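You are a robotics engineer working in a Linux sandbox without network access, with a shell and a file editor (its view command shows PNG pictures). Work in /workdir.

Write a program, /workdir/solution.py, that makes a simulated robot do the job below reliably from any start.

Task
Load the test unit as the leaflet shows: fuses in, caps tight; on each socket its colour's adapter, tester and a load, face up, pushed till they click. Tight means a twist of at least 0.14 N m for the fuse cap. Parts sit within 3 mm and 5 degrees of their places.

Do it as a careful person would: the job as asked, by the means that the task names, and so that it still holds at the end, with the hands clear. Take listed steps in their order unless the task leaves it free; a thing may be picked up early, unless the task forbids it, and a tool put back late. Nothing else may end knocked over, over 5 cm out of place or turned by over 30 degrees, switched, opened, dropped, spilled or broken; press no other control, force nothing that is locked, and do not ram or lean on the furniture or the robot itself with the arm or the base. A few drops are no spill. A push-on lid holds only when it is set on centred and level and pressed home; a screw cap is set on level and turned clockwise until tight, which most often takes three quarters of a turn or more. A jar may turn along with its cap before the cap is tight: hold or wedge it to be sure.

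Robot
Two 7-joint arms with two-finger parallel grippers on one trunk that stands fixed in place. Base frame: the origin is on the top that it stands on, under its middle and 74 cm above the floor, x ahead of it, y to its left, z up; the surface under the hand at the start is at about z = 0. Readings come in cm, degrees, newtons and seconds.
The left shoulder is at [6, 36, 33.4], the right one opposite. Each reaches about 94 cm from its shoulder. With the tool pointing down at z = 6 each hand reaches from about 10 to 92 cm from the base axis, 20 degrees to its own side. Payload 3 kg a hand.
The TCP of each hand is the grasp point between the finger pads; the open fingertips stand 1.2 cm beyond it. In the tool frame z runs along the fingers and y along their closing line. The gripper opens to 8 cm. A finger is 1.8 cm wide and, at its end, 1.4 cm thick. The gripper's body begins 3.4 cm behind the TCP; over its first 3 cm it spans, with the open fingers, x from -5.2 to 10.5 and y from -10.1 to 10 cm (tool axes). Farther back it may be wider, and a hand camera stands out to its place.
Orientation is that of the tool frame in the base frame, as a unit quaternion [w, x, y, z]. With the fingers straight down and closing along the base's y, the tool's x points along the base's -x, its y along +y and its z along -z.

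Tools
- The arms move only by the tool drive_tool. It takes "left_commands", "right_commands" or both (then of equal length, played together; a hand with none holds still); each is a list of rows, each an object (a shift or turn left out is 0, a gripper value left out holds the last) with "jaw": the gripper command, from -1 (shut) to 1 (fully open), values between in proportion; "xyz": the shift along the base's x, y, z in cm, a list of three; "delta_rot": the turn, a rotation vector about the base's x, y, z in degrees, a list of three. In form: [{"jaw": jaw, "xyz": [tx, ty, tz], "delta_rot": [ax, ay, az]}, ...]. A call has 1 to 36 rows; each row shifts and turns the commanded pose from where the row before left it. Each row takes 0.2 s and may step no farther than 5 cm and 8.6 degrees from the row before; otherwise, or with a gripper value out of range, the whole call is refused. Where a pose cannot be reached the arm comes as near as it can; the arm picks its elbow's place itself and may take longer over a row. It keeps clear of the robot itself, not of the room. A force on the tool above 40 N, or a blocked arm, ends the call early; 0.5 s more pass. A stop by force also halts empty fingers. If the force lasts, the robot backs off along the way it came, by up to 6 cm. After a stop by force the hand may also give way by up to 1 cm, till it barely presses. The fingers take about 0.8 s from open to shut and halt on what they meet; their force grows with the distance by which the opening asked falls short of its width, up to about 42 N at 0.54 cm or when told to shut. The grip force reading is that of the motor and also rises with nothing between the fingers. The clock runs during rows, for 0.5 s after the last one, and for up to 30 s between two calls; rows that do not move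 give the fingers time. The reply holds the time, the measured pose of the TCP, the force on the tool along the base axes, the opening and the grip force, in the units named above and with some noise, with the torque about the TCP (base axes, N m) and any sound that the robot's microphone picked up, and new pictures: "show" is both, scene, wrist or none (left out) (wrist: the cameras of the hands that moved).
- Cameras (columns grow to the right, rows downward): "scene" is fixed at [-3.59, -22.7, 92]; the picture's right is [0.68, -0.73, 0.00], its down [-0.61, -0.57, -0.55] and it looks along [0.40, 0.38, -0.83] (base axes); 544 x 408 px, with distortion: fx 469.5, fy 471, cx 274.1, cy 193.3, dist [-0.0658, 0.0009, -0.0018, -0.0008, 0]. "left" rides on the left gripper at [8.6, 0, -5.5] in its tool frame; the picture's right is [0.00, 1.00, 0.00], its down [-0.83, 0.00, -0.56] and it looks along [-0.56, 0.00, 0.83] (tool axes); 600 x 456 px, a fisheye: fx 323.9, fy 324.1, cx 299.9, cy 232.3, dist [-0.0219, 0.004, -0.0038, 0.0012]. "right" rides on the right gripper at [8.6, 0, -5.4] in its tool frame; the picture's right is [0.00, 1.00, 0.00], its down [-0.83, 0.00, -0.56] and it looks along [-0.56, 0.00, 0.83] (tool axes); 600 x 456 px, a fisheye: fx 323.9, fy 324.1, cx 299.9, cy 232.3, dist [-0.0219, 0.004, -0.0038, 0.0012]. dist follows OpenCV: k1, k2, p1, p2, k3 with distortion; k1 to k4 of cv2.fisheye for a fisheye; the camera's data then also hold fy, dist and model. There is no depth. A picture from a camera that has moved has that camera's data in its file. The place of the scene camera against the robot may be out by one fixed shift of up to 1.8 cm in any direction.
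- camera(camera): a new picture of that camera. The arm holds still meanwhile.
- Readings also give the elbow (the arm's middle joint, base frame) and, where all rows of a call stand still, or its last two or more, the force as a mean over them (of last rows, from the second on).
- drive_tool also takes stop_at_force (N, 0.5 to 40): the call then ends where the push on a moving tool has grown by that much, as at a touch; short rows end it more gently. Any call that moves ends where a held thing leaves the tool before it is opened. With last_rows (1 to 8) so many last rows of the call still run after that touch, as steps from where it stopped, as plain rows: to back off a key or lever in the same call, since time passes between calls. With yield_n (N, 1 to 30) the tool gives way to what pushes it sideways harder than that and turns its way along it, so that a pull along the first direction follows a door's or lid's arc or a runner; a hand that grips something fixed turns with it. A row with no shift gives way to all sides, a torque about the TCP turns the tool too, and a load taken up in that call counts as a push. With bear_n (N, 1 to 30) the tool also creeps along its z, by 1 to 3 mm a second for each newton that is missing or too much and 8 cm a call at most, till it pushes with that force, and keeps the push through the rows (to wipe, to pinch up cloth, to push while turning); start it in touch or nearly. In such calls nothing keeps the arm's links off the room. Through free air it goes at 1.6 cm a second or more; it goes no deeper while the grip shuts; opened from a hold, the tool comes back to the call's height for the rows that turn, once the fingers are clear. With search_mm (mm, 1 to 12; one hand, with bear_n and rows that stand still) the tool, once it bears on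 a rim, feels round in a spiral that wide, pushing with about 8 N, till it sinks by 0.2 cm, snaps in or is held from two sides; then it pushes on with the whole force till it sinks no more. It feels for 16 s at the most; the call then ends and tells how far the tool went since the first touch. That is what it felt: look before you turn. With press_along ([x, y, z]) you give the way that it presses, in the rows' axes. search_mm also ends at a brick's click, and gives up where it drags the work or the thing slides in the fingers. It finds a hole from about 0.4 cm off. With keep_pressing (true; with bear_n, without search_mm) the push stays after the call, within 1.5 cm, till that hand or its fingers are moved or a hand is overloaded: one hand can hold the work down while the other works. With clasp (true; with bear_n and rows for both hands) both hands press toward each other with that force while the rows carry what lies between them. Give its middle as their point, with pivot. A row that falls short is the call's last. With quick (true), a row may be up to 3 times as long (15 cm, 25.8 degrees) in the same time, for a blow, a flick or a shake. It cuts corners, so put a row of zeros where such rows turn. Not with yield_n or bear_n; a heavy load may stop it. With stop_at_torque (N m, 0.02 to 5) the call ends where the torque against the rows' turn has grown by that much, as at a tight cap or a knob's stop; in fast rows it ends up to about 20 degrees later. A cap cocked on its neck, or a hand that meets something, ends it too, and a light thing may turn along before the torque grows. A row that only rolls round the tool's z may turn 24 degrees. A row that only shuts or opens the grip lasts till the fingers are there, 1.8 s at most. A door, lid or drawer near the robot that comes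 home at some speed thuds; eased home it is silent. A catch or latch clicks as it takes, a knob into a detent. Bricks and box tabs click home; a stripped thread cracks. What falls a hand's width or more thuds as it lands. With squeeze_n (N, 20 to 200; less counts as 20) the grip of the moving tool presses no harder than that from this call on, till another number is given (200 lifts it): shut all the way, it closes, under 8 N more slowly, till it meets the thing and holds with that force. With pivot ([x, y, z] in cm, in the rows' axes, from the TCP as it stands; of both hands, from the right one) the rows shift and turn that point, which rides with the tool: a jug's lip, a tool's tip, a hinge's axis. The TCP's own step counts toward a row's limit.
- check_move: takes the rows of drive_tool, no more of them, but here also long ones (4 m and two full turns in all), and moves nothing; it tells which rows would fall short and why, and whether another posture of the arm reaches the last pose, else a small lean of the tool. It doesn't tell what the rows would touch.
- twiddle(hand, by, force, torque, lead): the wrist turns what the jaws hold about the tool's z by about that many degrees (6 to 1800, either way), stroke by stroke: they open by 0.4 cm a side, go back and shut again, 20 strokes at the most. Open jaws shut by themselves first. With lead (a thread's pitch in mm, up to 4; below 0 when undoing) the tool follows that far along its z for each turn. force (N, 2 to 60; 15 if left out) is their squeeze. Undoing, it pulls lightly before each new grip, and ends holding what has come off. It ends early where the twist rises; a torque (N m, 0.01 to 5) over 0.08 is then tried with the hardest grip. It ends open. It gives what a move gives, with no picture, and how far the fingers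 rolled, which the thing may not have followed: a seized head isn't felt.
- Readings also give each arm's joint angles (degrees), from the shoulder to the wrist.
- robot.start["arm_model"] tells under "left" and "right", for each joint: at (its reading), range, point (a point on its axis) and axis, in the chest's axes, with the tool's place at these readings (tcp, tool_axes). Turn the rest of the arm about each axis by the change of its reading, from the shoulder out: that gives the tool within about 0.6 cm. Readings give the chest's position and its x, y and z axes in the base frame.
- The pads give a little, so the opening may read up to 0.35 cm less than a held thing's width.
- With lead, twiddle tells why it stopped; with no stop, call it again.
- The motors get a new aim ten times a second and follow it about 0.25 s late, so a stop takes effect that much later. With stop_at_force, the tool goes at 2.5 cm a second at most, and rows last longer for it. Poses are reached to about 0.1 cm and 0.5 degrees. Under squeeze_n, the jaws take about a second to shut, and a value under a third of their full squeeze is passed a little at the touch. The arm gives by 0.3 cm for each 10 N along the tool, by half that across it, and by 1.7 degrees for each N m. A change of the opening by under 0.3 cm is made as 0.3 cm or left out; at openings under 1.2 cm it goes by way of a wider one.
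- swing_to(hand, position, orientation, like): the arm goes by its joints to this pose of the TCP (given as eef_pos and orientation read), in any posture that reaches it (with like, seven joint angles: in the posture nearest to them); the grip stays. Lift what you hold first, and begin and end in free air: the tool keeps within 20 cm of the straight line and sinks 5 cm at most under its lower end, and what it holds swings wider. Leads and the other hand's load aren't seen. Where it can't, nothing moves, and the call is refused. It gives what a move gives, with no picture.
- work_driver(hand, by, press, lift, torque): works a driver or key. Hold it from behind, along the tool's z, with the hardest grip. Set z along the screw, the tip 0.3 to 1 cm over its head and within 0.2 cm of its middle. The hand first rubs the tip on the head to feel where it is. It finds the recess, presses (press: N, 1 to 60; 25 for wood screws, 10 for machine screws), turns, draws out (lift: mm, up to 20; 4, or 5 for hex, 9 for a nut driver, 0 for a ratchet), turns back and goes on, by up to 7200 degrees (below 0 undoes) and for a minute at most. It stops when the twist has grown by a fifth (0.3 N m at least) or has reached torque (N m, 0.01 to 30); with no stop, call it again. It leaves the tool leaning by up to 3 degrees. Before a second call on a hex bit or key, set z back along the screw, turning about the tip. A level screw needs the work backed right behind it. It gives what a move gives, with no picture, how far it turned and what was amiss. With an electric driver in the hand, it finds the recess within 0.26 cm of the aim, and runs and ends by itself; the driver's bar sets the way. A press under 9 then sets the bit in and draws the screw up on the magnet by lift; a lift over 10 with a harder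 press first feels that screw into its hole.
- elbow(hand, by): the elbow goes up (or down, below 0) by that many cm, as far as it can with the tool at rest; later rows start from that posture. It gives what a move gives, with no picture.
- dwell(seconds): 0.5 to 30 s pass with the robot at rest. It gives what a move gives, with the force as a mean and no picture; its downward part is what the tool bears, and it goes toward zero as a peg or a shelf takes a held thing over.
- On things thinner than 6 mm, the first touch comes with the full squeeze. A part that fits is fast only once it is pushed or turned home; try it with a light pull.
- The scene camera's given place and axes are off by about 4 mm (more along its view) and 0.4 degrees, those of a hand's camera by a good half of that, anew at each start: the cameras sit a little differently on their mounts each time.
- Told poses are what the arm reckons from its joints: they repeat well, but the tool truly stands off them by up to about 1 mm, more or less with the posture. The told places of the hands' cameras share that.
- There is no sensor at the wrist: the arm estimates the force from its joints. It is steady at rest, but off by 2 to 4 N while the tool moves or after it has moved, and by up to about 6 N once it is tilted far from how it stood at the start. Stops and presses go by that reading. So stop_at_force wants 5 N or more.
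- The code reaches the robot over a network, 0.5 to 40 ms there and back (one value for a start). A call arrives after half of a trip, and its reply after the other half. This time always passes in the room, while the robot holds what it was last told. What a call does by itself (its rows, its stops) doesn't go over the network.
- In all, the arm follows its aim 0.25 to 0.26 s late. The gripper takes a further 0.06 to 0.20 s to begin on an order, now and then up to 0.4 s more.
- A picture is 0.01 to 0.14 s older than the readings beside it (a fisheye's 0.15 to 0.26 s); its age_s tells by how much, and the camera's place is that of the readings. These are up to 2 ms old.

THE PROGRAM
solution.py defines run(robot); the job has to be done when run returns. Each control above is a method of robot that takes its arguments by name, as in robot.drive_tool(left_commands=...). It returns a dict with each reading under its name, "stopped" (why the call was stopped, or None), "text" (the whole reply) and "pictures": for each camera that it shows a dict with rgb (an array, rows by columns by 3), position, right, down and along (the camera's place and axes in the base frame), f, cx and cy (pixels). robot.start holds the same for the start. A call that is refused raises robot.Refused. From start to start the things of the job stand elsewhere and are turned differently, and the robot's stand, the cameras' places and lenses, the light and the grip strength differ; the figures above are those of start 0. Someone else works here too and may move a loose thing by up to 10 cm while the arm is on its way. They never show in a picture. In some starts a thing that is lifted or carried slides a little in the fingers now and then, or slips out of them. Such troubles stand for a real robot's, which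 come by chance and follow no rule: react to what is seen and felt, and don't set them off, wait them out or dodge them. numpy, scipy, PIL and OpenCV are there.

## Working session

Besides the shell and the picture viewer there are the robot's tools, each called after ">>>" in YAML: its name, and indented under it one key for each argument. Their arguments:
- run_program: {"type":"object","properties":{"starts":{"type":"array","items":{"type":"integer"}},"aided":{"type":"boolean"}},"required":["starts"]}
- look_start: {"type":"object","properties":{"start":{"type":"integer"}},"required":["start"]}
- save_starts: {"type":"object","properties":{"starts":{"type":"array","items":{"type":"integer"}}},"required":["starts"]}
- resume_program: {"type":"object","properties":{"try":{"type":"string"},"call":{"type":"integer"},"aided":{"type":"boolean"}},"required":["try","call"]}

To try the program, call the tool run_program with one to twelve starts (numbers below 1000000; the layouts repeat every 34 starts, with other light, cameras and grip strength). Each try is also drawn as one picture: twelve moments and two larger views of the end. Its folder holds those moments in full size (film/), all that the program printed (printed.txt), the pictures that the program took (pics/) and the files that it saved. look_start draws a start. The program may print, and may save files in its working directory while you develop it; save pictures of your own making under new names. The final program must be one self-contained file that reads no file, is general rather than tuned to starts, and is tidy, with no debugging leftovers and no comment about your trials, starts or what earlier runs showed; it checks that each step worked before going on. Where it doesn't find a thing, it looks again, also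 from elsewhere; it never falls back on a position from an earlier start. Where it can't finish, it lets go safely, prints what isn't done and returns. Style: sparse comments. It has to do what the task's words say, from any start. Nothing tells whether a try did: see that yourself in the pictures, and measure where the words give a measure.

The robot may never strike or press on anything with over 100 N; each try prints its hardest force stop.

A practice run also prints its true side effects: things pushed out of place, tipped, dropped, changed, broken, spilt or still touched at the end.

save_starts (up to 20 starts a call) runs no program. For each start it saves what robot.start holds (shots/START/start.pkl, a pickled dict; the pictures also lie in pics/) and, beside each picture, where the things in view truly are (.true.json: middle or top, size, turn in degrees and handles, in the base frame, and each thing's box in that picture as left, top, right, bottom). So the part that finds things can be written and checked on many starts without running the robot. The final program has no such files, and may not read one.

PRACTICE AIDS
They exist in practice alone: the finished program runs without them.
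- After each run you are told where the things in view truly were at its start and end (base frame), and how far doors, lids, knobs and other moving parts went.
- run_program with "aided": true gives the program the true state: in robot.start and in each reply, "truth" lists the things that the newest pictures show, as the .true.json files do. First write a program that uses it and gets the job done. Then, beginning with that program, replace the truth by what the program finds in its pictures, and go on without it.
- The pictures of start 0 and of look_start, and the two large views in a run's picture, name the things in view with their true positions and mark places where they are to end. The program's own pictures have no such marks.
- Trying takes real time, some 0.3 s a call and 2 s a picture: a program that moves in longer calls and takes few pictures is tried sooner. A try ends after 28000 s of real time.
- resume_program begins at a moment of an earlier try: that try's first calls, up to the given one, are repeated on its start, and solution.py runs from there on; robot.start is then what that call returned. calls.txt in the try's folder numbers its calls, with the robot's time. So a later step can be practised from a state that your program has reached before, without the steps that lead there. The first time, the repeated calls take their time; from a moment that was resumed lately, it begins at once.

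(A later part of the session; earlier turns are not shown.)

```bash
cd /workdir; cat src/p_job.py
```

```text
# Camera places in the unit's frame, with the hand's yaw and pitch.
SURVEY = [(-5, -30, 32, 30, 20), (-22, -28, 32, 15, 24), (-22, -9, 32, 0, 24), (-5, -14, 27, 65, 12),
          (-5, -6, 32, 0, 20), (-5, 14, 27, -65, 12), (-22, 9, 32, 0, 24), (-22, 28, 32, -15, 24),
          (-5, 30, 32, -30, 20)]
NEAR_SURVEY = [(-26, y, 27, -y, 48) for y in (28, 14, 0, -14, -28)]
LOW_SURVEY = [(x, y, 24, 0, 15) for x in (-18, -3) for y in (-34, -17, 0, 17, 34)]
SURVEY_SHIFTS = ((0, 0, 0), (2, 5, 1), (-3, -5, 1))
RESTS_ON = {"cap": "fuse", "tester": "adapter", "load": "tester"}
SAG = {"adapter": 0.07, "tester": 0.14, "load": 0.2}
CAP_TRAVEL = 0.47
TRIES = 5
# Where a plug feels for its port, sideways and up from where the port was seen.
PROBES = [(0, 0)] + [(radius * math.sin(math.radians(angle)), radius * math.cos(math.radians(angle)))
                     for radius, first in ((0.14, 0), (0.25, 30), (0.29, 0)) for angle in range(first, 360, 60)]


class Job:
    def __init__(self, robot):
        self.robot, self.arms = robot, [Arm(robot, side) for side in ("left", "right")]
        self.arm = self.room = self.plan = self.held = self.hold = self.source = self.as_taken = None
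        self.surveys, self.stale, self.gripping, self.doubted, self.done = 0, False, False, [], set()
        self.fallen, self.target = set(), np.zeros(6)

    def check_grip(self):
        if self.held and ("left the tool" in (self.arm.reply["stopped"] or "") or self.arm.read("grip_width") < 0.5):
            lost, self.held, self.stale = self.held, None, True
            self.fallen.add(lost.kind)
            note("LOST", lost, self.room.unit.local(self.arm.frame.origin))  #DBG
            raise Failed(f"the {lost} slipped out")

    def check(self, stopped):
        """Whether a touch that was asked for ended the move. Any other stop is a failure."""
        self.check_grip()
        if stopped and "asked" not in stopped:
            raise Failed(f"the arm stopped: {stopped[:60]}")
        return bool(stopped)

    def go(self, *poses, **options):
        return self.check(self.arm.move(*poses, **options))

    def travel(self, goal, **options):
        """Goes over all that stands on the table to a pose, and tells whether the arm got there."""
        points = hand_points(8.0 if options.get("opening") == 8 else 5.0)[::2]
        if self.held:
            points = np.vstack([points, Frame.tool(self.hold).local(self.held.points)])
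        self.check(self.arm.unwind())
        for _ in range(3):
            way = self.plan.route(goal, points) if self.plan else self.arm.arc(self.arm.pose, goal)
            stopped = self.arm.move(*way, **options)
            self.check(None if stopped == "out of reach" else stopped)
            self.check(self.arm.unwind())
            if not stopped:
                return True
        return False

    def get_above(self, pose, **options):
        """Goes to where the hand comes down from, and tells whether it can go on to the pose."""
        self.target = pose
        if self.travel(hover(pose), **options) and self.arm.can_follow(descent(pose)[1:]):
            return True
        note("unreachable", pose)  #DBG
        self.plan.avoid.append(pose)
        return False

    def come_down(self, pose, force):
        stopped = self.arm.move(pose, stop_at_force=force, rest=1)
        self.check_grip()
        if stopped and np.linalg.norm(self.arm.frame.origin - pose[:3]) > 0.3:
            self.stale |= stopped != "out of reach"
            raise Failed("something is in the hand's way")

    def rise(self):
        if self.arm.pose[2] < CARRY - 1:
            self.go(*descent(self.arm.pose)[1::-1])

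    def shut(self, squeeze):
        self.gripping = True
        self.check(self.arm.send([{"jaw": -1}], squeeze_n=squeeze))
        return self.arm.read("grip_width")

    def let_go(self, by=1.0):
        self.held, self.gripping = None, False
        self.check(self.arm.send([{"jaw": min(8, self.arm.read("grip_width") + by) / 4 - 1}]))

    def glimpse_unit(self):
        views = [View(picture) for picture in self.robot.start["pictures"].values()]
        for bearing in (40, 15, -10, 60):
            score, unit = max((find_unit([view]) for view in views), key=lambda found: found[0])
            note("unit", score, unit and unit.origin)  #DBG
            if score > 0.35:
                return unit
            for arm in self.arms:
                arm.stand_by(bearing, 20)
            views = [View(self.robot.camera(camera="scene")["pictures"]["scene"])] + [arm.look() for arm in self.arms]
        raise Failed("the test unit was not found")

    def locate(self):
        """Takes the arm that is nearest to the unit, parks the other and measures the unit and the camera."""
        unit, support = self.glimpse_unit(), 0
        self.arm, idle = sorted(self.arms, key=lambda arm: np.linalg.norm(arm.shoulder - unit.origin))
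        idle.stand_by(35)
        self.arm.stand_by()
        while support < 0.5 - 0.03 * self.surveys:
            if self.surveys > len(SURVEY_SHIFTS):
                raise Failed("the test unit could not be measured")
            views = self.look_round(unit, SURVEY)
            unit = find_unit(views)[1] or unit
            found, mount, support = calibrate(views, unit)
            note("cal", found.origin, found.yaw, support)  #DBG
        for view in views:
            view.camera = view.told @ mount
        self.arm.mount, self.room = mount, Room(found, self.arms)
        self.plan = Planner(self.arm, self.room)
        self.take_stock(views)

    def look_from(self, poses):
        return [self.arm.look() for pose in poses
                if self.arm.reaches(pose) and (not self.room or self.room.is_clear(pose))
                and self.travel(pose, opening=8, rest=1)]

    def look_round(self, unit, places):
        poses, shift = [], SURVEY_SHIFTS[self.surveys % len(SURVEY_SHIFTS)]
        self.surveys += 1
        for *place, yaw, pitch in places:
            angles = unit.yaw + yaw, pitch, 0
            poses.append(np.r_[unit(np.add(place, shift)) - Frame.tool((0, 0, 0, *angles))(CAMERA_IN_TOOL), angles])
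        views = self.look_from(poses)
        if len(views) < 3 and places is SURVEY:
            raise Failed("the table could not be looked over")
        return views

    def take_stock(self, views=()):
        """Finds the parts that are not fitted yet; where some are missing or unsure, it looks from more places."""
        room = self.room
        for places in ([] if views else SURVEY, NEAR_SURVEY, LOW_SURVEY):
            views = [*views, *self.look_round(room.unit, places)]
            wanted = collections.Counter(
                (kind, COLOURS[channel] if kind in ("adapter", "tester") else None)
                for kind in KINDS for channel in range(4) if (kind, channel) not in room.fitted)
            corners = room.unit.origin[:2] + ((-46, -48), (22, 48))
            found = [part for kind, colour in wanted for roll in (ROLLS[kind] if kind in self.fallen else (0,))
                     for part in find_parts(views, kind, colour, roll, *corners)]
            for part in found:  # far off, many a strip looks like a lying fuse
                part.score -= 0.003 * np.linalg.norm(part.middle - room.unit.origin) * (part.roll and not part.nose)
            room.loose = []
            for part in sorted(found, key=self.belief, reverse=True):
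                if part.score > 0.52 and wanted[part.kind, part.colour] and room.has_place_for(part):
                    wanted[part.kind, part.colour] -= 1
                    room.loose.append(part.settled(room.unit.yaw))
                    if part.nose and part.kind in self.fallen:
                        part.roll = likelier_roll(views, part)
            room.map_clutter(views)
            self.stale = False
            note("stock", len(room.loose), dict(+wanted), [f"{p} {p.roll} {p.score:.2f}" for p in room.loose if p.roll] or "", [f"{p} {p.score:.2f} {room.unit.local(p.middle).round()[:2]}" for p in sorted(room.loose, key=self.belief)[:1]])  #DBG
            if not wanted.total() and all(self.belief(part) > 0.58 for part in room.loose):
                return
        self.fallen |= {kind for kind, _ in +wanted}

    def doubts(self, part):
        """How often a part that was thought to lie here could not be seen or reached."""
        return sum(np.linalg.norm(part.middle - place) < 0.7 for place in self.doubted)

    def belief(self, part):
        return part.score - 0.1 * self.doubts(part)

    def doubt(self, part, why):
        self.doubted.append(part.middle)
        self.stale = True
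        raise Failed(why)

    def look_closer(self, part):
        x, y, _ = part.middle - self.arm.shoulder
        poses = [np.r_[part.middle, math.degrees(math.atan2(y, x)) + yaw, pitch, 0]
                 for pitch, yaw in ((45, -30), (45, 30), (10, 30), (10, -30))]
        views = self.look_from([raised(hover(pose), 1) for pose in poses])
        if views:
            self.measure(part, views, (0.5, 0.5, 0.1, 4))

    def measure(self, part, views, spread):
        """Corrects the place of a loose part, and tells whether it was seen there."""
        starts = [(0, 0, 0)] + [(-0.6, 0, 0), (0.6, 0, 0), (0, -0.5, 0), (0, 0.5, 0)] * bool(part.nose)
        fits = [fit_flat(part.shape, views, part.frame @ Frame(start), spread, (12, 7, 4, 3, 2)) for start in starts]
        frame, support = max(fits, key=lambda found: found[1] + 0.15 * (found is fits[0]))
        note("low", len(views), support, part.frame.local(frame.origin), frame.yaw - part.frame.yaw)  #DBG
        if support > 0.42:
            part.frame = Frame(frame.origin, part.frame.axes) if part.upright else frame
        return support > 0.42

    def reach_for(self, part, home):
        """Brings the open fingers over a loose part and looks at it. Returns the grip, if it lies as thought."""
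        grip = self.plan.grip(part, home, 45)
        if not grip:
            self.doubt(part, f"no room to take the {part}")
        pose, roll = tool_at(part.frame, grip.hold), part.roll
        note("pick", part, self.room.unit.local(part.middle)[:2], grip.cost, grip.hold, grip.opening, grip.direct, roll)  #DBG
        if not self.get_above(pose, opening=grip.opening):
            return None
        self.come_down(above(pose, LOOK_HEIGHT), 12)
        views = [self.arm.look()]
        seen = self.measure(part, views, (0.3, 0.3, 0.07, 3))
        if not seen and not self.doubts(part):
            self.doubt(part, f"the {part} is not where it was")
        if part.nose: note("face", shows_face(views, part, 0))  #DBG
        if part.nose and part.kind in self.fallen and not roll % 180:
            part.roll = likelier_roll(views, part)
        if part.nose and not seen and part.score < 0.7:  # it may lean on something, so it is first laid flat
            grip = grip._replace(direct=False)
        return grip if part.roll == roll else self.rise()

    def pick(self, part, home):
        """Takes a loose part, and tells whether it can be fitted as it is held."""
        if not self.plan.grip(part, home, 10):
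            self.look_closer(part)
            x, y, _ = self.room.unit.local(part.middle)
            if part.kind == "fuse" and part.upright and x > -0.5 and abs(y) < 11 and not self.plan.grip(part, home, 18):
                self.rake(x, y)
        for _ in range(10):
            grip = self.reach_for(part, home)
            if grip:
                break
        else:
            self.doubt(part, f"the {part} is out of reach")
        pose = tool_at(part.frame, grip.hold)
        self.arm.move(above(pose, LOOK_HEIGHT - 0.3))
        self.come_down(pose, 9)
        ready = self.take(part, grip.hold, grip.opening) and grip.direct and not part.roll
        self.room.loose.remove(part)
        self.as_taken = self.arm.look() if part.nose and ready and home else None
        self.rise()
        if part.roll and grip.direct:
            self.roll_over()
        return ready

    def roll_over(self):
        """Reckons the held part as rolled; the hand leans over for that on its way to put it down."""
        part, (*place, yaw, pitch, _) = self.held, self.hold
        by, lean = swing(yaw, pitch), 80 if part.nose else 90  # a plug drops the rest of the way
        part.roll, pitch = wrap(part.roll + by), pitch - lean * np.sign(pitch)
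        x, y, z = turn("x", lean * np.sign(by)) @ place
        self.hold = np.array([x, y, max(z, part.size[0][2] + 0.15 + hand_depth(8.0, pitch, 0)), yaw, pitch, 0])

    def rake(self, x, y):
        """Draws a fuse out from between two sockets by its top, with a finger in the gap on each side of one."""
        middle = min(CHANNEL_Y, key=lambda middle: abs(middle - y))
        top, out = (tool_at(self.room.unit, (min(x, 0.7) - by, middle, 5.0, 0, 0, 0)) for by in (0, 3))
        if self.get_above(top, opening=6.1):
            self.come_down(raised(top, 2), 9)
            self.come_down(raised(top, 0.3), 7)
            self.feel(raised(top, -0.2), 5)
            self.go(raised(out, self.arm.pose[2] - top[2]), step=0.4, bear_n=6)
        self.stale = True
        self.fallen.add("fuse")
        raise Failed("the fuse had to be drawn out from between the sockets")

    def take(self, part, hold, opening):
        """Shuts the fingers on a part, and tells whether they hold it square across."""
        frame = Frame.flat(*part.frame.origin, self.arm.pose[3]) if part.upright else part.frame
        x, y, z = frame.local(self.arm.frame.origin)
        x -= 0.12 * (part.kind == "fuse" and part.upright)  # it looks nearer than it is
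        yaw = 0 if part.upright else 90 * round(hold[3] / 90)
        width, least = self.shut(200 if part.nose else 30), 2 * part.size[1][1 if part.nose else 0]
        note("shut", width, x, z)  #DBG
        if not least - 0.35 < width < opening - 0.2:
            self.stale = True
            self.fallen.add(part.kind)
            self.let_go(opening - width)
            raise Failed(f"the {part} was missed")
        self.held, self.hold = part, np.array([x, y if abs(yaw) == 90 else part.centre[1], z, yaw, hold[4], 0])
        self.source = self.arm.pose, frame, part.roll
        return width < least + 0.25

    def put_down(self, home):
        """Stands the held part on a free place, from where it can be taken for its home, or else where it was."""
        part, opening = self.held, round(min(8, self.arm.read("grip_width") + 1.2), 1)
        for _ in range(4):
            spot = self.plan.spot(part, self.hold, opening, home)
            pose = spot and tool_at(spot, self.hold)
            if spot and self.get_above(pose, rest=1):
                break
        else:
            pose, spot, part.roll = self.source
            note("put back")  #DBG
            if not self.get_above(pose, rest=1):
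                raise Failed(f"no free place for the {part}")
            self.plan.avoid.append(pose)
        note("put", part, self.room.unit.local(spot.origin)[:2], spot.yaw)  #DBG
        self.go(above(pose, LOOK_HEIGHT), raised(pose, 1.2))
        self.go(raised(pose, -0.1), step=0.2, stop_at_force=6)
        self.let_go(1.2)
        part.frame = spot
        self.room.loose.append(part)
        self.rise()

    def has_slid(self, view=None):
        """Whether the front of the held plug lies elsewhere in the hand's picture than when it was taken."""
        if not self.as_taken or self.held.slides >= 3:
            return False
        view, (low, high) = view or self.arm.look(), self.held.size
        front = Frame.tool(self.hold).local(grid((low[0] / 2, 0), (low[1], high[1]), high[2:]).reshape(-1, 3))
        mask = cv2.fillConvexPoly(np.zeros_like(view.free), cv2.convexHull(np.int32(view.pixel(view.tool(front)))), 1)
        mask = (cv2.dilate(mask, np.ones((7, 1))) & (view.free == 2))[..., None]
        match = sum(cv2.matchTemplate(now, (before * mask)[30:-30, 30:-30], cv2.TM_CCORR)
                    for now, before in zip(view.slopes(), self.as_taken.slopes()))
        shift = np.subtract(np.unravel_index(match.argmax(), match.shape), 30)
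        slid = np.hypot(*shift) > 3.2 and match[29:32, 29:32].max() < 0.95 * match.max()
        note("hand", shift, match[29:32, 29:32].max() / match.max(), "SLID" * int(slid))  #DBG
        self.held.slides += slid
        return slid

    def sight(self, kind, channel, mark, pitch, near, aside=0):
        """Looks down at a point of a channel. Returns the view and the part's home as the near channels show it."""
        unit, height = self.room.unit, 12.5 if KINDS[kind].nose else 16
        x, _, z = Frame.tool((0, 0, height, 0, pitch, 0))(CAMERA_IN_TOOL)
        x = min(5.5, mark - x - (z - 5) * math.tan(math.radians(27 - pitch)))
        if not self.travel(tool_at(unit, (x, CHANNEL_Y[channel] + aside, height, 0, pitch, 0)), rest=1):
            raise Failed("the channel is out of reach")
        view, marks = self.arm.look(), unit_shape(other for other in range(4) if abs(other - channel) <= near)
        seen, support = fit_flat(marks, [view], unit, (0.15, 0.15, 0.1, 0.3), (8, 4, 3, 2))
        shift = unit.inverse() @ self.plan.home(kind, channel)
        note("sight", support, (unit @ shift).local((seen @ shift).origin), seen.yaw - unit.yaw)  #DBG
        return view, (seen if support > 0.4 else unit) @ shift

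    def aim(self, part, channel):
        """Looks at the held part's home from close by. Returns the view and where the part has to go in."""
        below = self.room.fitted.get((RESTS_ON.get(part.kind), channel)) if part.nose else None
        mark = self.room.unit.local(below.middle)[0] if below else 2 if part.nose else 4.2
        view, part.frame = self.sight(part.kind, channel, mark, self.hold[4], 1)
        if below:
            port = Frame((below.size[0][0], 0, 0))
            expected = part.frame @ port.inverse()
            seen, support = fit_flat(below.shape, [view], expected, (0.15, 0.1, 0.04, 1), (8, 4, 3, 2))
            note("below", support, part.frame.local((seen @ port).origin), seen.yaw - part.frame.yaw)  #DBG
            if support > 0.4:
                return view, seen @ port
        return view, part.frame

    def approach(self, pose):
        self.go(raised(pose, self.arm.pose[2] - pose[2]), raised(pose, 2.5))
        self.come_down(pose, 10)

    def lower_in(self, part, home):
        """Stands the held fuse in its holder or the cap on it, and tells whether it went in."""
        depth, end, rim = (2.3, 0.55, 1.2) if part.kind == "fuse" else (1.8, -0.15, 0.45)
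        goal = tool_at(home, self.hold)
        self.approach(raised(goal, depth + 0.6))
        self.go(raised(goal, depth + 0.3), rest=1)
        self.feel(raised(goal, end), 7)
        note("at", part, home.local(self.arm.frame.origin) - self.hold[:3])  #DBG
        if self.arm.frame.origin[2] > goal[2] + rim:
            self.bear(6, (0, 0, -1), search_mm=4)
            note("search", home.local(self.arm.frame.origin) - self.hold[:3], self.arm.reply.get("heard"))  #DBG
        if self.arm.frame.origin[2] > goal[2] + rim:  # a cap that the thread has taken resists a light pull
            self.feel(raised(goal, depth + 0.6), 12)
            note("pull", home.local(self.arm.frame.origin) - self.hold[:3])  #DBG
        return self.arm.frame.origin[2] < goal[2] + depth - 0.6

    def plug_in(self, part, home):
        """Feels for the port, and tells whether the tip of the held plug went in."""
        mouth = home @ Frame((-part.nose, 0, -0.03 if part.kind == "load" else 0.06))

        def at(*place):
            return tool_at(mouth @ Frame(place), self.hold)

        self.approach(at(-0.6, 0, 0))
        if self.has_slid():
            return False
        self.arm.clicked = False
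        for probe in PROBES:
            self.go(at(-0.3, *probe), rest=1)
            self.feel(at(0.8, *probe), 9)
            note("probe", part, probe, mouth.local(self.arm.frame.origin) - self.hold[:3], self.arm.reply.get("heard"))  #DBG
            if mouth.local(self.arm.frame.origin)[0] - self.hold[0] > 0.28:
                return True
        self.go(at(-0.6, 0, 0))
        return False

    def push_home(self, part):
        """Pushes a plug until it clicks. One that is held askew jams, so it is also tried higher and lower."""
        for lift in (0, 0.3, -0.3, 0.6, 0):
            self.bear(25, part.frame.axes[:, 0])
            note("at", part, part.frame.local(self.arm.frame.origin) - self.hold[:3], self.arm.reply.get("heard"))  #DBG
            part.clicked |= self.arm.clicked
            if part.clicked:
                return self.line_up(part, 0)
            self.line_up(part, lift)

    def line_up(self, part, lift):
        """Eases the push and brings the held plug into line, for plugs have play and stay as they are left."""
        x = part.frame.local(self.arm.frame.origin)[0] - self.hold[0]
        self.go(tool_at(part.frame @ Frame((x - 0.3, 0, SAG[part.kind] + lift)), self.hold), rest=1)

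    def feel(self, pose, force):
        """Goes slowly toward a pose until the force is met."""
        self.arm.move(pose, step=0.2, stop_at_force=force)
        self.check_grip()

    def bear(self, force, way, **options):
        self.arm.send([{}] * (1 if options else 8), bear_n=force, press_along=np.array(way).tolist(), **options)
        self.check_grip()

    def bring(self, part, channel):
        """Sets a part in. One that is not held as it has to be is put down and taken anew."""
        home = self.plan.home(part.kind, channel)
        for in_the_way in (self.plan.blockers, self.plan.crowding):
            for other in in_the_way(part, home):
                note("away", other)  #DBG
                self.pick(other, None)
                self.put_down(None)
        for _ in range(6):
            if self.pick(part, home):
                view, port = self.aim(part, channel)
                if not self.has_slid(view) and (self.plug_in if part.nose else self.lower_in)(part, port):
                    self.room.fitted[part.kind, channel], self.held = part, None
                    if part.nose:
                        self.push_home(part)
                    return self.let_go()
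                self.plan.avoid.append(self.target)
                self.rise()
            self.put_down(home)
        raise Failed(f"the {part} does not go in")

    def screw(self, home):
        """Turns the cap clockwise, stroke by stroke, until it holds against several strokes running."""
        middle, twists = tool_at(home, (0, 0, 2.25, 0, 0, 0)), collections.deque([0] * 4, 4)
        self.go(middle)
        for stroke in range(40):
            self.go(middle + (0, 0, 0, 38, 0, 0), spin=20)
            self.shut(40)
            end = middle - (0, 0, 0, 34 - 10 * (stroke % 3), 0, 0)  # the twist varies over the knurls
            self.check(self.arm.send(self.arm.rows([end], spin=13) + [{"delta_rot": [0, 0, -by]} for by in (3, 2, 1)]))
            twist = self.arm.read("moment")[2]
            self.let_go()
            twists.append(twist - self.arm.read("moment")[2])
            trace.append("%.2f" % twists[-1])  #DBG
            if np.mean(twists) > 0.17:
                note("screw", " ".join(trace)); trace.clear()  #DBG
                return self.go(middle, spin=20)
        note("screw", " ".join(trace)); trace.clear()  #DBG
        raise Failed("the cap does not get tight")

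    def inspect(self, part, channel, slack=0.0):
        """Whether a part that was set in is seen to be all the way home. If it is gone, it counts as loose again."""
        self.rise()
        mark = self.room.unit.local(self.plan.home(part.kind, channel)(part.centre))[0]
        sight = functools.partial(self.sight, part.kind, channel, mark, np.clip(self.arm.pose[4], 0, 25))
        view, home = sight(0 if part.nose else 1)
        if part.kind == "fuse":
            end, panel = (view.sample(view.rgb, view.pixel(home(np.insert(circle(radius), 2, z, 1)))).mean()
                          for radius, z in ((0.25, 3.8), (1.8, 1.65)))
            there = seated = end > 1.3 * panel
            note("seen", end, panel)  #DBG
        elif part.kind == "cap":
            home = home @ Frame((0, 0, -CAP_TRAVEL))
            part.frame, support = fit_flat(part.shape, [view], home, (0.03, 0.05, 0.4, 1), (10, 6, 4, 3, 2))
            there, seated = support > 0.35, home.local(part.frame.origin)[2] < 0.17
            note("seen", support, home.local(part.frame.origin))  #DBG
        else:
            off, support = fit_plug(part.shape, dict([(view, home), sight(0, -15 * np.sign(CHANNEL_Y[channel]))]))
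            part.frame, droop = home @ off, -off(part.centre)[2]
            there = support > 0.35
            seated = off.origin[0] > (-0.48 if part.clicked else -0.3) and abs(droop) < 0.22 + slack
            note("seen", part, support, off.origin[0], PORT_Z - droop, "" if seated else "OFF")  #DBG
        if not there:
            del self.room.fitted[part.kind, channel]
            self.stale = True
            raise Failed(f"the {part} is not in its place")
        return seated

    def take_again(self, part, frame):
        """Brings the open fingers down round a part that is set in."""
        hold, opening = np.array([*part.grip, 0, 0, 0]), 2 * part.size[1][1] + 1.2
        pose = tool_at(frame, hold)
        pose[4] = -math.degrees(math.asin(frame.axes[2, 0]))
        if not self.get_above(pose, opening=opening):
            raise Failed(f"the {part} is out of reach")
        self.come_down(above(pose, LOOK_HEIGHT), 12)
        self.come_down(pose, 9)
        return hold, opening

    def secure(self, part, channel, in_hand):
        """Screws a cap tight, and makes sure that a part is home."""
        home = part.frame if in_hand else self.plan.home(part.kind, channel)
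        if part.kind == "cap":
            if not in_hand:
                self.inspect(part, channel)
                self.take_again(part, home)
            self.screw(home)
        if self.inspect(part, channel) and (part.clicked or not part.nose):
            return
        if part.nose:
            self.arm.clicked = False
            self.take(part, *self.take_again(part, part.frame))
            self.held, part.frame = None, home
            self.push_home(part)
            self.let_go()
        if not self.inspect(part, channel, 0.06):
            raise Failed(f"the {part} is not all the way home")

    def choose(self, kind, channels):
        """The part and the channel that are easiest to do next."""
        pairs = [(len(self.plan.blockers(part, self.plan.home(kind, channel))), channel, part)
                 for channel in channels for part in self.room.loose
                 if part.kind == kind and part.colour in (None, COLOURS[channel])]
        if not pairs:
            self.stale = True
            raise Failed(f"no {kind} was found")
        pairs.sort(key=lambda pair: pair[:2])
        for limit in (5, 15, 45):
            best = None
            for blockers, channel, part in pairs:
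                grip = self.plan.grip(part, self.plan.home(kind, channel), limit - 3 * blockers)
                if grip:
                    best, limit = (part, channel), grip.cost + 3 * blockers - 0.5
            if best:
                return best
        return pairs[0][2], pairs[0][1]

    def fit_all(self, kind):
        fitted = self.room.fitted
        tries = {channel: 0 for channel in range(4) if kind not in RESTS_ON or (RESTS_ON[kind], channel) in self.done}
        while tries:
            channels = [channel for channel in tries if (kind, channel) in fitted]
            channels = channels or [channel for channel in tries if tries[channel] == min(tries.values())]
            channel = channels[0]
            try:
                self.recover()
                new = (kind, channel) not in fitted
                if new:
                    part, channel = self.choose(kind, channels)
                    self.bring(part, channel)
                self.secure(fitted[kind, channel], channel, new)
                self.done.add((kind, channel))
                del tries[channel]
            except (Failed, self.robot.Refused) as why:
                print(f"{COLOURS[channel]} channel, {kind}: {why}")
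                self.plan.avoid.append(self.target)
                tries[channel] += 1
                if tries[channel] == TRIES:
                    del tries[channel]

    def recover(self):
        """Gets the hand up and empty, and the list of loose parts up to date."""
        if self.gripping and not self.held:
            self.let_go()
        self.rise()
        if self.held:
            self.put_down(None)
        if self.stale:
            self.take_stock()

    def finish(self):
        """Leaves the hand empty and clear of the work."""
        for _ in range(3 if self.room else 0):
            try:
                self.stale = False
                self.recover()
                if self.travel(tool_at(self.room.unit, (-5, 0, 30, 0, 0, 0))):
                    return
            except (Failed, self.robot.Refused) as why:
                print("Clearing the hand:", why)


def run(robot):
    job = Job(robot)
    try:
        job.locate()
        for kind in KINDS:
            job.fit_all(kind)
    except (Failed, robot.Refused) as why:
        print("Stopped:", why)
    job.finish()
    left = [f"{kind} of the {COLOURS[channel]} channel" for kind in KINDS for channel in range(4)
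            if (kind, channel) not in job.done]
    print("Not done: " + ", ".join(left) if left else "The test unit is loaded.")
```

```bash
cd /workdir; cat src/a_head.py src/m_arm.py
```

```text
"""Loads the adapter test unit: fuses, caps, adapters, testers and loads, in that order.

Lengths are in cm and angles in degrees. A tool pose is (x, y, z, yaw, pitch, bank). With all angles
0 the fingers point down and close along y; pitch leans the wrist away from the hand's camera, bank to the side.
"""
import collections
import copy
import functools
import itertools
import math

import cv2
import numpy as np
from scipy import ndimage
from scipy.spatial.transform import Rotation, Slerp

COLOURS = ("red", "yellow", "green", "blue")
HUES = {"red": (357, 14), "yellow": (48, 13), "green": (135, 35), "blue": (222, 20), "gold": (41, 12)}
DOWN = np.diag([-1.0, 1.0, -1.0])
CAMERA_IN_TOOL = np.array([8.6, 0.0, -5.45])
WRIST = 21.0

# The unit's frame lies on the table, under the middle of the row of socket faces; x points into it.
CHANNEL_Y = (11.25, 3.75, -3.75, -11.25)
PORT_Z = 3.18
HOLDER_X = 4.7


class Failed(Exception):
    pass


def turn(axis, degrees):
    c, s = math.cos(math.radians(degrees)), math.sin(math.radians(degrees))
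    return np.array({"x": [[1, 0, 0], [0, c, -s], [0, s, c]], "y": [[c, 0, s], [0, 1, 0], [-s, 0, c]],
                     "z": [[c, -s, 0], [s, c, 0], [0, 0, 1]]}[axis])


def wrap(degrees, period=360):
    return (degrees + period / 2) % period - period / 2


def ramp(value, low, high):
    return np.clip((value - low) / (high - low), 0, 1)


def unit_vector(v):
    return v / (np.linalg.norm(v, axis=-1, keepdims=True) + 1e-12)


def grid(*axes):
    return np.stack(np.meshgrid(*axes, indexing="ij"), -1)


class Frame:
    """A rigid pose; calling it maps local points to the parent's axes."""

    def __init__(self, origin=(0, 0, 0), axes=np.eye(3)):
        self.origin, self.axes = np.array(origin, float), np.array(axes, float)

    @staticmethod
    def flat(x, y, z=0.0, yaw=0.0):
        return Frame((x, y, z), turn("z", yaw))

    @staticmethod
    def tool(pose):
        return Frame(pose[:3], turn("z", pose[3]) @ turn("y", pose[4]) @ turn("x", pose[5]) @ DOWN)

    def __call__(self, points):
        return np.asarray(points) @ self.axes.T + self.origin

    def __matmul__(self, other):
        return Frame(self(other.origin), self.axes @ other.axes)

    def inverse(self):
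        return Frame(-self.origin @ self.axes, self.axes.T)

    def local(self, points):
        return (np.asarray(points) - self.origin) @ self.axes

    def nudged(self, step):
        return self @ Frame(step[:3], Rotation.from_rotvec(step[3:6], degrees=True).as_matrix())

    @property
    def yaw(self):
        return np.degrees(np.arctan2(self.axes[1, 0], self.axes[0, 0]))


class Arm:
    """One arm. Rows are steps from the commanded pose, so that pose is kept here as `aim`."""

    def __init__(self, robot, side):
        self.robot, self.side, self.reply = robot, side, robot.start
        model = robot.start["arm_model"][side]
        self.shoulder = np.add(model["point"][0], robot.start["chest position"])
        low, high = model["range"][6]
        self.sense = np.sign(model["axis"][0][2])
        self.mid_roll, self.half_roll = -self.sense * (low + high) / 2, (high - low) / 2
        self.aim, self.mount, self.clicked = self.frame, Frame(), False

    def read(self, name):
        return self.reply[f"{self.side}_{name}"]

    @property
    def frame(self):
        w, x, y, z = self.read("orientation")
        return Frame(self.read("eef_pos"), Rotation.from_quat([x, y, z, w]).as_matrix())

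    @property
    def pose(self):
        return np.r_[self.aim.origin, Rotation.from_matrix(self.aim.axes @ DOWN).as_euler("ZYX", degrees=True)]

    def look(self):
        picture = self.robot.camera(camera=self.side)["pictures"][self.side]
        view = View(picture, self.read("grip_width"), self.mount)
        view.tool = self.frame
        return view

    def polar(self, pose):
        """The pose with the wrist's radius and bearing from the shoulder for x and y, and the wrist's roll for yaw."""
        x, y, _ = Frame.tool(pose)((0, 0, -WRIST)) - self.shoulder
        bearing = math.degrees(math.atan2(y, x))
        return math.hypot(x, y), bearing, pose[2], wrap(pose[3] - bearing - self.mid_roll) + self.mid_roll, *pose[4:]

    def reaches(self, pose):
        """A quick estimate, from how far the forearm's end is from the shoulder and from the other arm."""
        tool = Frame.tool(pose)
        span = tool((0, 0, -WRIST)) - self.shoulder
        along, roll = span @ tool.axes[:, 2], pose[3] - math.degrees(math.atan2(span[1], span[0]))
        distance = math.hypot(along, math.sqrt(max(0, span @ span - along ** 2)) - 8.8)
        apart = math.hypot(span[0], span[1] + 2 * self.shoulder[1])
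        return 21.3 < distance < 70 and apart > 21 and abs(wrap(roll - self.mid_roll)) < self.half_roll - 10

    def foot_gap(self, pose):
        """How much farther the camera and the fingers are from the arm's own foot than they have to be."""
        points = Frame.tool(pose)([CAMERA_IN_TOOL, (0, 4.3, 0), (0, -4.3, 0)])
        least = np.r_[11.3, 11.9 - 1.6 * (3.2 - points[1:, 2]).clip(0)]
        foot = self.shoulder[:2] + (0.4, -0.7 * np.sign(self.shoulder[1]))
        return (np.linalg.norm(points[:, :2] - foot, axis=1) - least).min()

    def arc(self, start, goal):
        """Poses that take the wrist round the shoulder, which keeps it out of the arm's dead zone."""
        poses = []
        for radius, bearing, z, roll, *lean in np.linspace(self.polar(start), self.polar(goal), 25)[1:]:
            wrist = Frame.tool((*self.shoulder + radius * turn("z", bearing)[:, 0], bearing + roll, *lean))
            poses.append(np.array([*wrist((0, 0, WRIST))[:2], z, bearing + roll, *lean]))
        return poses

    def rows(self, poses, step=4.8, spin=8.4):
        """Evenly filled rows along the polyline through the poses."""
        frames = [self.aim] + [Frame.tool(pose) for pose in poses]
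        places = np.array([f.origin for f in frames])
        turns = Rotation.from_matrix([f.axes for f in frames])
        cost = np.maximum(np.linalg.norm(np.diff(places, axis=0), axis=1) / step,
                          np.degrees((turns[1:] * turns[:-1].inv()).magnitude()) / spin)
        clock = np.r_[0, np.cumsum(np.where(cost > 1.2, np.ceil(cost), cost + 1e-6))]
        ticks = np.linspace(0, clock[-1], int(np.ceil(clock[-1] - 1e-3)) + 1 + (clock[-1] <= 1e-3))
        places = np.transpose([np.interp(ticks, clock, c) for c in places.T])
        turns = Slerp(clock, turns)(ticks)
        steps = zip(np.diff(places, axis=0), (turns[1:] * turns[:-1].inv()).as_rotvec(degrees=True))
        return [{"xyz": shift.tolist(), "delta_rot": angles.tolist()} for shift, angles in steps]

    def can_follow(self, poses):
        rows = self.rows(poses, 15, 25)
        reply = self.robot.check_move(**{f"{self.side}_commands": rows[:36]})
        return "every row is in reach" in reply["text"]

    def send(self, rows, **options):
        """Plays the rows and returns why they ended early, or None."""
        for first in range(0, len(rows), 36):
            start, chunk = self.aim, rows[first:first + 36]
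            self.reply = self.robot.drive_tool(**{f"{self.side}_commands": chunk}, **options)
            self.clicked |= "snap" in str(self.reply.get("heard"))
            for row in chunk:
                spin = Rotation.from_rotvec(row.get("delta_rot", (0, 0, 0)), degrees=True).as_matrix()
                self.aim = Frame(self.aim.origin + row.get("xyz", 0), spin @ self.aim.axes)
            stopped = self.reply["stopped"] or ("out of reach" if "out of reach" in self.reply["text"] else None)
            if stopped and "stop_at_force" in options and "now the measured" not in stopped:
                way = unit_vector(self.aim.origin - start.origin)
                self.aim = Frame(start.origin + way * ((self.frame.origin - start.origin) @ way), start.axes)
            elif stopped or "bear_n" in options:
                self.aim = self.frame
            if stopped:
                return stopped
        return None

    def move(self, *poses, step=4.8, spin=8.4, opening=None, rest=0, **options):
        if spin > 8.4 and np.linalg.norm(self.aim.axes[:, 2] - Frame.tool(poses[-1]).axes[:, 2]) > 1e-4:
            spin = 8.4  # only a pure roll may be faster
        rows = self.rows(poses, step, spin) + [{}] * rest
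        if opening is not None:
            rows[0]["jaw"] = opening / 4 - 1
        stopped = self.send(rows, **options)
        if rest and not stopped:  # at rest in free air, the reading shows how far the aim has drifted
            drift = self.aim.inverse() @ self.frame
            self.aim = self.aim.nudged(0.7 * np.r_[drift.origin, Rotation.from_matrix(drift.axes).as_rotvec(True)])
        return stopped

    def unwind(self):
        """Rows let the joints twist against each other; this brings them back to the plain posture."""
        joints = self.read("joint angles")
        if abs(joints[2]) < 28:
            return None
        _, bearing, _, roll, pitch, _ = self.polar(self.pose)
        x, y, z, w = Rotation.from_matrix(self.aim.axes).as_quat().tolist()
        wrist = (0, joints[5], -self.sense * roll) if abs(pitch) < 30 else joints[4:]
        like = np.array([self.sense * bearing, joints[1], 0, joints[3], *wrist])
        try:
            self.reply = self.robot.swing_to(hand=self.side, position=self.aim.origin.tolist(),
                                             orientation=[w, x, y, z], like=like.tolist())
        except self.robot.Refused:
            return None
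        if self.reply["stopped"]:
            self.aim = self.frame
        return self.reply["stopped"]

    def stand_by(self, bearing=None, pitch=0):
        """Draws the hand up and in; with a bearing, it then swings that far out to its own side."""
        radius, now, *_ = self.polar(self.pose)
        way = [np.r_[self.shoulder[:2] + min(radius, 42) * turn("z", now)[:2, 0], 35, 0, 0, 0]]
        if bearing is not None:
            place = self.shoulder[:2] + 36 * turn("z", bearing * np.sign(self.shoulder[1]))[:2, 0]
            way += self.arc(way[0], np.r_[place, 38, 0, pitch, 0])
        self.move(*way, rest=1)
```

```bash
cd /workdir; cat lg.py; ls runs | tail -20; ls runs/048_start109; cat src/c_shape.py | sed -n 95,175p; cat e8.py
```

```text
import sys,re
# lg.py run from to [regex]
r=sys.argv[1]; a,b=int(sys.argv[2]),int(sys.argv[3]); pat=sys.argv[4] if len(sys.argv)>4 else '.'
for l in open('/workdir/runs/%s/log.txt'%r):
    n=int(l.split()[0])
    if a<=n<=b and re.search(pat,l): print(l.rstrip()[:230])
047_start85
047_start89
047_start91
047_start93
047_start96
047_start97
047_start98
048_start102
048_start103
048_start104
048_start105
048_start106
048_start107
048_start108
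048_start109
048_start110
048_start111
048_start112
048_start113
050_start109
calls.txt
film
film.png
pics
printed.txt
solution.py
            change = -np.linalg.solve(weighted @ slopes + np.eye(len(step)), weighted @ miss + step / spread)
        step = step + change * spread
    return step, float(np.mean(trust * ramp(abs(miss + slopes @ change), 1.6, 0.8)))


def rounded(half_width, half_height, radius):
    angles = np.radians(np.arange(4)[:, None] * 90 + np.linspace(0, 90, 4 if radius else 1)).ravel()
    middles = np.repeat([(1, 1), (-1, 1), (-1, -1), (1, -1)], len(angles) // 4, 0)
    return middles * (half_width - radius, half_height - radius) + radius * np.c_[np.cos(angles), np.sin(angles)]


def circle(radius):
    angles = np.radians(np.arange(0, 360, 15))
    return radius * np.c_[np.cos(angles), np.sin(angles)]


def unit_shape(channels=range(4)):
    shape = Shape()
    for channel, (x0, x1, half, z) in itertools.product(channels, UNIT_MARKS):
        y = CHANNEL_Y[channel]
        shape.mark((x0, y - half, z), (x1, y + half, z), (0, 0, 1), COLOURS[channel])
    return shape


def pad_shape():
    shape = Shape()
    for side in (-1, 1):
        inner, outer = 4.1 * side, 4.97 * side
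        corners = [(-1.07, inner, -0.43), (-1.07, outer, -0.43), (0.9, outer, -0.43), (0.9, outer, 0.98),
                   (0.9, inner, 0.98)]
        for a, b in zip(corners, corners[1:]):
            shape.edge(a, b, ((1, 0, 0), (0, 0, 0)), (0.9, inner, -0.2), "dark", np.linspace(0.2, 0.8, 6))
    return shape


def calibrate(views, unit):
    """The unit's frame, the error of the camera's mount and the support for both.

    The open finger pads tell where the camera sits; the unit, seen from several sides, tells how it is turned.
    """
    def pads(step, view):
        return view.told.nudged(step).inverse() @ view.tool

    def camera(step, view):
        return view.tool.nudged([0, 0, 0, *step[4:]]) @ pads(seat, view).inverse()

    def marks(step, view):
        return camera(step, view).inverse() @ unit.nudged([*step[:3], 0, 0, step[3]])

    shape, spread = pad_shape(), (0.25, 0.25, 0.35, 0.2, 0.2, 0.2)
    tries = [fit(shape, views[::3], pads, spread, (10, 6, 4), 1, np.r_[offset * (0.4, 0.4, 0.7), 0, 0, 0])
             for offset in grid(*[(-1, 0, 1)] * 3).reshape(-1, 3)]
    seat, sure = fit(shape, views, pads, spread, (4, 3), 1, max(tries, key=lambda found: found[1])[0])
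    step, support = fit(unit_shape(), views, marks, (1, 1, 0.03, 2, 0.2, 0.2, 0.03), (14, 8, 4, 3, 2))
    mount = views[0].told.inverse() @ camera(step, views[0])
    return Frame.flat(*unit(step[:3])[:2], 0, unit.yaw + step[3]), mount, min(sure, support)


def fit_flat(shape, views, frame, spread=(0.5, 0.5, 0.1, 10), reaches=(6, 3, 2), level=2):
    """Fits a thing that stands level, by x, y, z and yaw."""
    def moved(step):
        return frame.nudged([*step[:3], 0, 0, step[3]])

    step, support = fit(shape, views, lambda step, view: view.camera.inverse() @ moved(step), spread, reaches, level)
    return moved(step), support


def fit_plug(shape, homes):
    """How a plug that may droop in its port stands off its home, which is given as each view shows it."""
    def off(step):
        return Frame.flat(*step[:4]) @ Frame((3, 0, 0), turn("y", step[4])) @ Frame((-3, 0, 0))

    fits = [fit(shape, list(homes), lambda step, view: view.camera.inverse() @ homes[view] @ off(step),
                (0.4, 0.1, 0.05, 1, 3), (10, 6, 4, 3, 2), start=(x, 0, 0, 0, pitch))
            for x, pitch in ((0, 0), (0, -4), (-0.6, -6))]
    step, support = max(fits, key=lambda found: found[1])
    return off(step), support


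def main(robot):
    job=Job(robot); job.locate(); ch=1
    for kind in ('adapter','tester','load'):
        part,_=job.choose(kind,[ch]); job.bring(part,ch); job.secure(part,ch,True)
    home=job.plan.home('load',ch); arm=job.arm
    def st():
        T=sorted([t for t in arm.reply.get('truth') or [] if t['name'][:4] in('load','usb ','powe') and abs(t['centre'][1]-home.origin[1])<1 and t['centre'][2]>2.5],key=lambda t:t['centre'][0])
        return ' '.join('%.1f,%.1f/%d'%(t['centre'][0],t['centre'][2],t['tilt']) for t in T[:2])+' F%.0f,%.0f'%tuple(arm.read('wrist_force')[::2])
    hold,opening=job.take_again(part,home); part.frame=home
    for rep in range(2):
      for ease in (0,0.3):
        for sag in (0.05,0.13,0.2,0.3,0.45):
            job.go(tool_at(home,hold)+(0,0,-0.1,0,0,0),rest=1)
            job.shut(200); job.hold=hold
            job.bear(25,home.axes[:,0]); a=st()
            x=home.local(arm.frame.origin)[0]-hold[0]
            job.go(tool_at(home@Frame((x-ease,0,sag)),hold),rest=1); b=st()
            job.let_go(); note('EXP',ease,sag,a,'|',b,'|',st())
    job.finish()
```

```bash
cd /workdir; for s in 107 109 110 113; do echo == $s; cat runs/048_start$s/printed.txt | cut -c1-200 | head -30; done; cat mk.py; cat devtail.py; cat full.py
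```

```text
== 107
The test unit is loaded.
== 109
yellow channel, tester: the yellow tester slipped out
red channel, load: the load slipped out
green channel, load: the load is not all the way home
green channel, load: the arm stopped: out of reach
green channel, load: the load is not all the way home
green channel, load: the load is not all the way home
green channel, load: the load is not all the way home
Not done: load of the green channel
== 110
blue channel, cap: the cap is not where it was
yellow channel, adapter: the yellow adapter slipped out
blue channel, adapter: the blue adapter slipped out
green channel, load: the load slipped out
green channel, load: the load is not all the way home
green channel, load: the load is not all the way home
The test unit is loaded.
== 113
yellow channel, load: the load slipped out
green channel, load: something is in the hand's way
green channel, load: the load is not all the way home
green channel, load: the load is not all the way home
green channel, load: the load is not all the way home
green channel, load: the load is not all the way home
Not done: load of the green channel
import sys,glob
src=''.join(open(f).read() for f in sorted(glob.glob('/workdir/src/*.py')))
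if sys.argv[1]=='final': out=''.join(l for l in src.splitlines(True) if '#DBG' not in l).rstrip()+'\n'
else: out=src+open('/workdir/devtail.py').read()+'\n'+open('/workdir/'+sys.argv[1]).read()
open('/workdir/solution.py','w').write(out); compile(out,'solution.py','exec'); print(len(out.split('\n')),'lines')


import pickle as _pk, time as _tm
np.set_printoptions(precision=2, suppress=True, linewidth=220)
class Recorder:
    def __init__(s, robot):
        s.r = robot; s.start = robot.start; s.Refused = robot.Refused; s.f = open('rec.pkl', 'wb'); s.n = 0; s.last = robot.start; s.t0 = _tm.time()
        s.put('start', {}, robot.start)
    def put(s, name, k, reply):
        d = dict(reply)
        if d.get('pictures'):
            d['pictures'] = {c: dict(p, rgb=cv2.imencode('.png', p['rgb'], [cv2.IMWRITE_PNG_COMPRESSION, 1])[1]) for c, p in d['pictures'].items()}
        _pk.dump((name, k, d), s.f); s.f.flush()
    def __getattr__(s, name):
        def call(**k):
            s.n += 1
            try: reply = getattr(s.r, name)(**k)
            except s.r.Refused as e:
                s.put(name, k, {'refused': str(e)}); note('REFUSED', name, e); raise
            s.put(name, k, reply)
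            if 'time' in reply: s.last = reply
            odd = [l[:220] for l in reply.get('text', '').split('\n') if 'out of reach' in l or (l.startswith('stopped') and 'asked' not in l) or (l.startswith('heard') and 'snap' not in l)]
            if odd and name != 'check_move': note('ODD', odd)
            return reply
        return call

trace=[]; REC=[None]; LOG=open('log.txt','w') if __name__!='built' else None
def _f(a):
    if isinstance(a,(float,np.floating)): return '%.2f'%a
    if isinstance(a,(list,tuple)) and any(isinstance(x,str) for x in a): return ' / '.join(map(str,a))
    if isinstance(a,(np.ndarray,list,tuple)): return '['+' '.join(('%.2f'%x).rstrip('0').rstrip('.') for x in np.ravel(a))+']'
    return str(a)
def note(*a):
    r=REC[0]; LOG.write('%d %.0f '%(r.n,r.last.get('time',0))+' '.join(map(_f,a))+'\n'); LOG.flush()
_print=print
def print(*a):
    _print(*a); note('PRINT',*a)
_run=run
def run(robot):
    REC[0]=Recorder(robot); t0=_tm.process_time()
    try: main(REC[0])
    except Exception as e:
        import traceback; print('CRASH',repr(e),' < '.join('%s:%d'%(f.name,f.lineno) for f in traceback.extract_tb(e.__traceback__)[::-1]))
    finally: print('end t=%s cpu=%.0f calls=%d'%(REC[0].last.get('time'),_tm.process_time()-t0,REC[0].n))
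main=_run
```

```bash
cd /workdir; tail -n 150 runs/048_start107/calls.txt | cut -c1-220 | head -150
```

```text
687 913.5 s drive_tool
688 913.5 s camera
689 914.3 s drive_tool
690 916.4 s drive_tool
691 917.5 s drive_tool
692 917.5 s camera
693 918.6 s drive_tool
694 920.6 s drive_tool
695 920.6 s camera
696 922.3 s drive_tool
697 924.0 s drive_tool
698 924.0 s camera
699 925.1 s drive_tool
700 926.8 s drive_tool
701 927.7 s drive_tool
702 929.4 s drive_tool
703 930.3 s drive_tool
704 932.0 s drive_tool
705 932.9 s drive_tool
706 934.5 s drive_tool
707 935.4 s drive_tool
708 937.1 s drive_tool
709 938.0 s drive_tool
710 939.9 s drive_tool
711 942.0 s drive_tool
712 943.0 s drive_tool
713 944.3 s drive_tool
714 945.2 s drive_tool
715 946.1 s drive_tool
716 946.1 s camera
717 947.7 s drive_tool
718 947.7 s camera
719 951.1 s drive_tool
720 951.1 s check_move
721 955.0 s drive_tool
722 955.0 s camera
723 955.8 s drive_tool
724 957.8 s drive_tool
725 959.4 s drive_tool
726 959.4 s camera
727 960.6 s drive_tool
728 962.5 s drive_tool
729 962.5 s camera
730 964.0 s drive_tool
731 965.7 s drive_tool
732 965.8 s camera
733 966.8 s drive_tool
734 968.5 s drive_tool
735 969.4 s drive_tool
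736 971.6 s drive_tool
737 973.8 s drive_tool
738 974.7 s drive_tool
739 976.0 s drive_tool
740 976.9 s drive_tool
741 977.8 s drive_tool
742 977.9 s camera
743 980.0 s drive_tool
744 983.5 s swing_to
745 983.6 s camera
746 984.3 s swing_to
747 985.7 s drive_tool
748 988.6 s swing_to
749 988.6 s check_move
750 991.7 s drive_tool
751 993.8 s drive_tool
752 995.0 s drive_tool
753 997.1 s drive_tool
754 998.0 s drive_tool
755 999.3 s drive_tool
756 1001.0 s drive_tool
757 1002.7 s drive_tool
758 1002.7 s camera
759 1004.7 s drive_tool
760 1005.4 s swing_to
761 1005.4 s camera
762 1007.4 s swing_to
763 1010.2 s drive_tool
764 1012.0 s swing_to
765 1012.0 s check_move
766 1016.0 s drive_tool
767 1016.0 s camera
768 1016.8 s drive_tool
769 1018.8 s drive_tool
770 1020.5 s drive_tool
771 1020.5 s camera
772 1021.6 s drive_tool
773 1024.9 s drive_tool
774 1024.9 s camera
775 1026.6 s drive_tool
776 1028.3 s drive_tool
777 1028.3 s camera
778 1029.4 s drive_tool
779 1031.1 s drive_tool
780 1033.2 s drive_tool
781 1034.1 s drive_tool
782 1035.6 s drive_tool
783 1036.5 s drive_tool
784 1038.2 s drive_tool
785 1038.2 s camera
786 1040.5 s drive_tool
787 1040.5 s camera
788 1044.2 s drive_tool
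789 1044.2 s check_move
790 1047.9 s drive_tool
791 1047.9 s camera
792 1048.7 s drive_tool
793 1050.7 s drive_tool
794 1051.8 s drive_tool
795 1051.8 s camera
796 1053.0 s drive_tool
797 1054.4 s drive_tool
798 1054.5 s camera
799 1055.9 s drive_tool
800 1057.7 s drive_tool
801 1057.7 s camera
802 1058.8 s drive_tool
803 1060.5 s drive_tool
804 1062.6 s drive_tool
805 1063.5 s drive_tool
806 1064.8 s drive_tool
807 1065.8 s drive_tool
808 1067.4 s drive_tool
809 1067.4 s camera
810 1069.0 s drive_tool
811 1069.0 s camera
812 1074.5 s drive_tool
813 1074.5 s check_move
814 1078.8 s drive_tool
815 1078.8 s camera
816 1079.6 s drive_tool
817 1081.7 s drive_tool
818 1083.3 s drive_tool
819 1083.3 s camera
820 1084.5 s drive_tool
821 1087.0 s drive_tool
822 1087.0 s camera
823 1088.7 s drive_tool
824 1090.4 s drive_tool
825 1090.5 s camera
826 1091.5 s drive_tool
827 1093.6 s drive_tool
828 1095.7 s drive_tool
829 1096.6 s drive_tool
830 1098.0 s drive_tool
831 1099.1 s drive_tool
832 1100.2 s drive_tool
833 1100.2 s camera
834 1101.9 s drive_tool
835 1102.0 s camera
836 1103.5 s drive_tool
```

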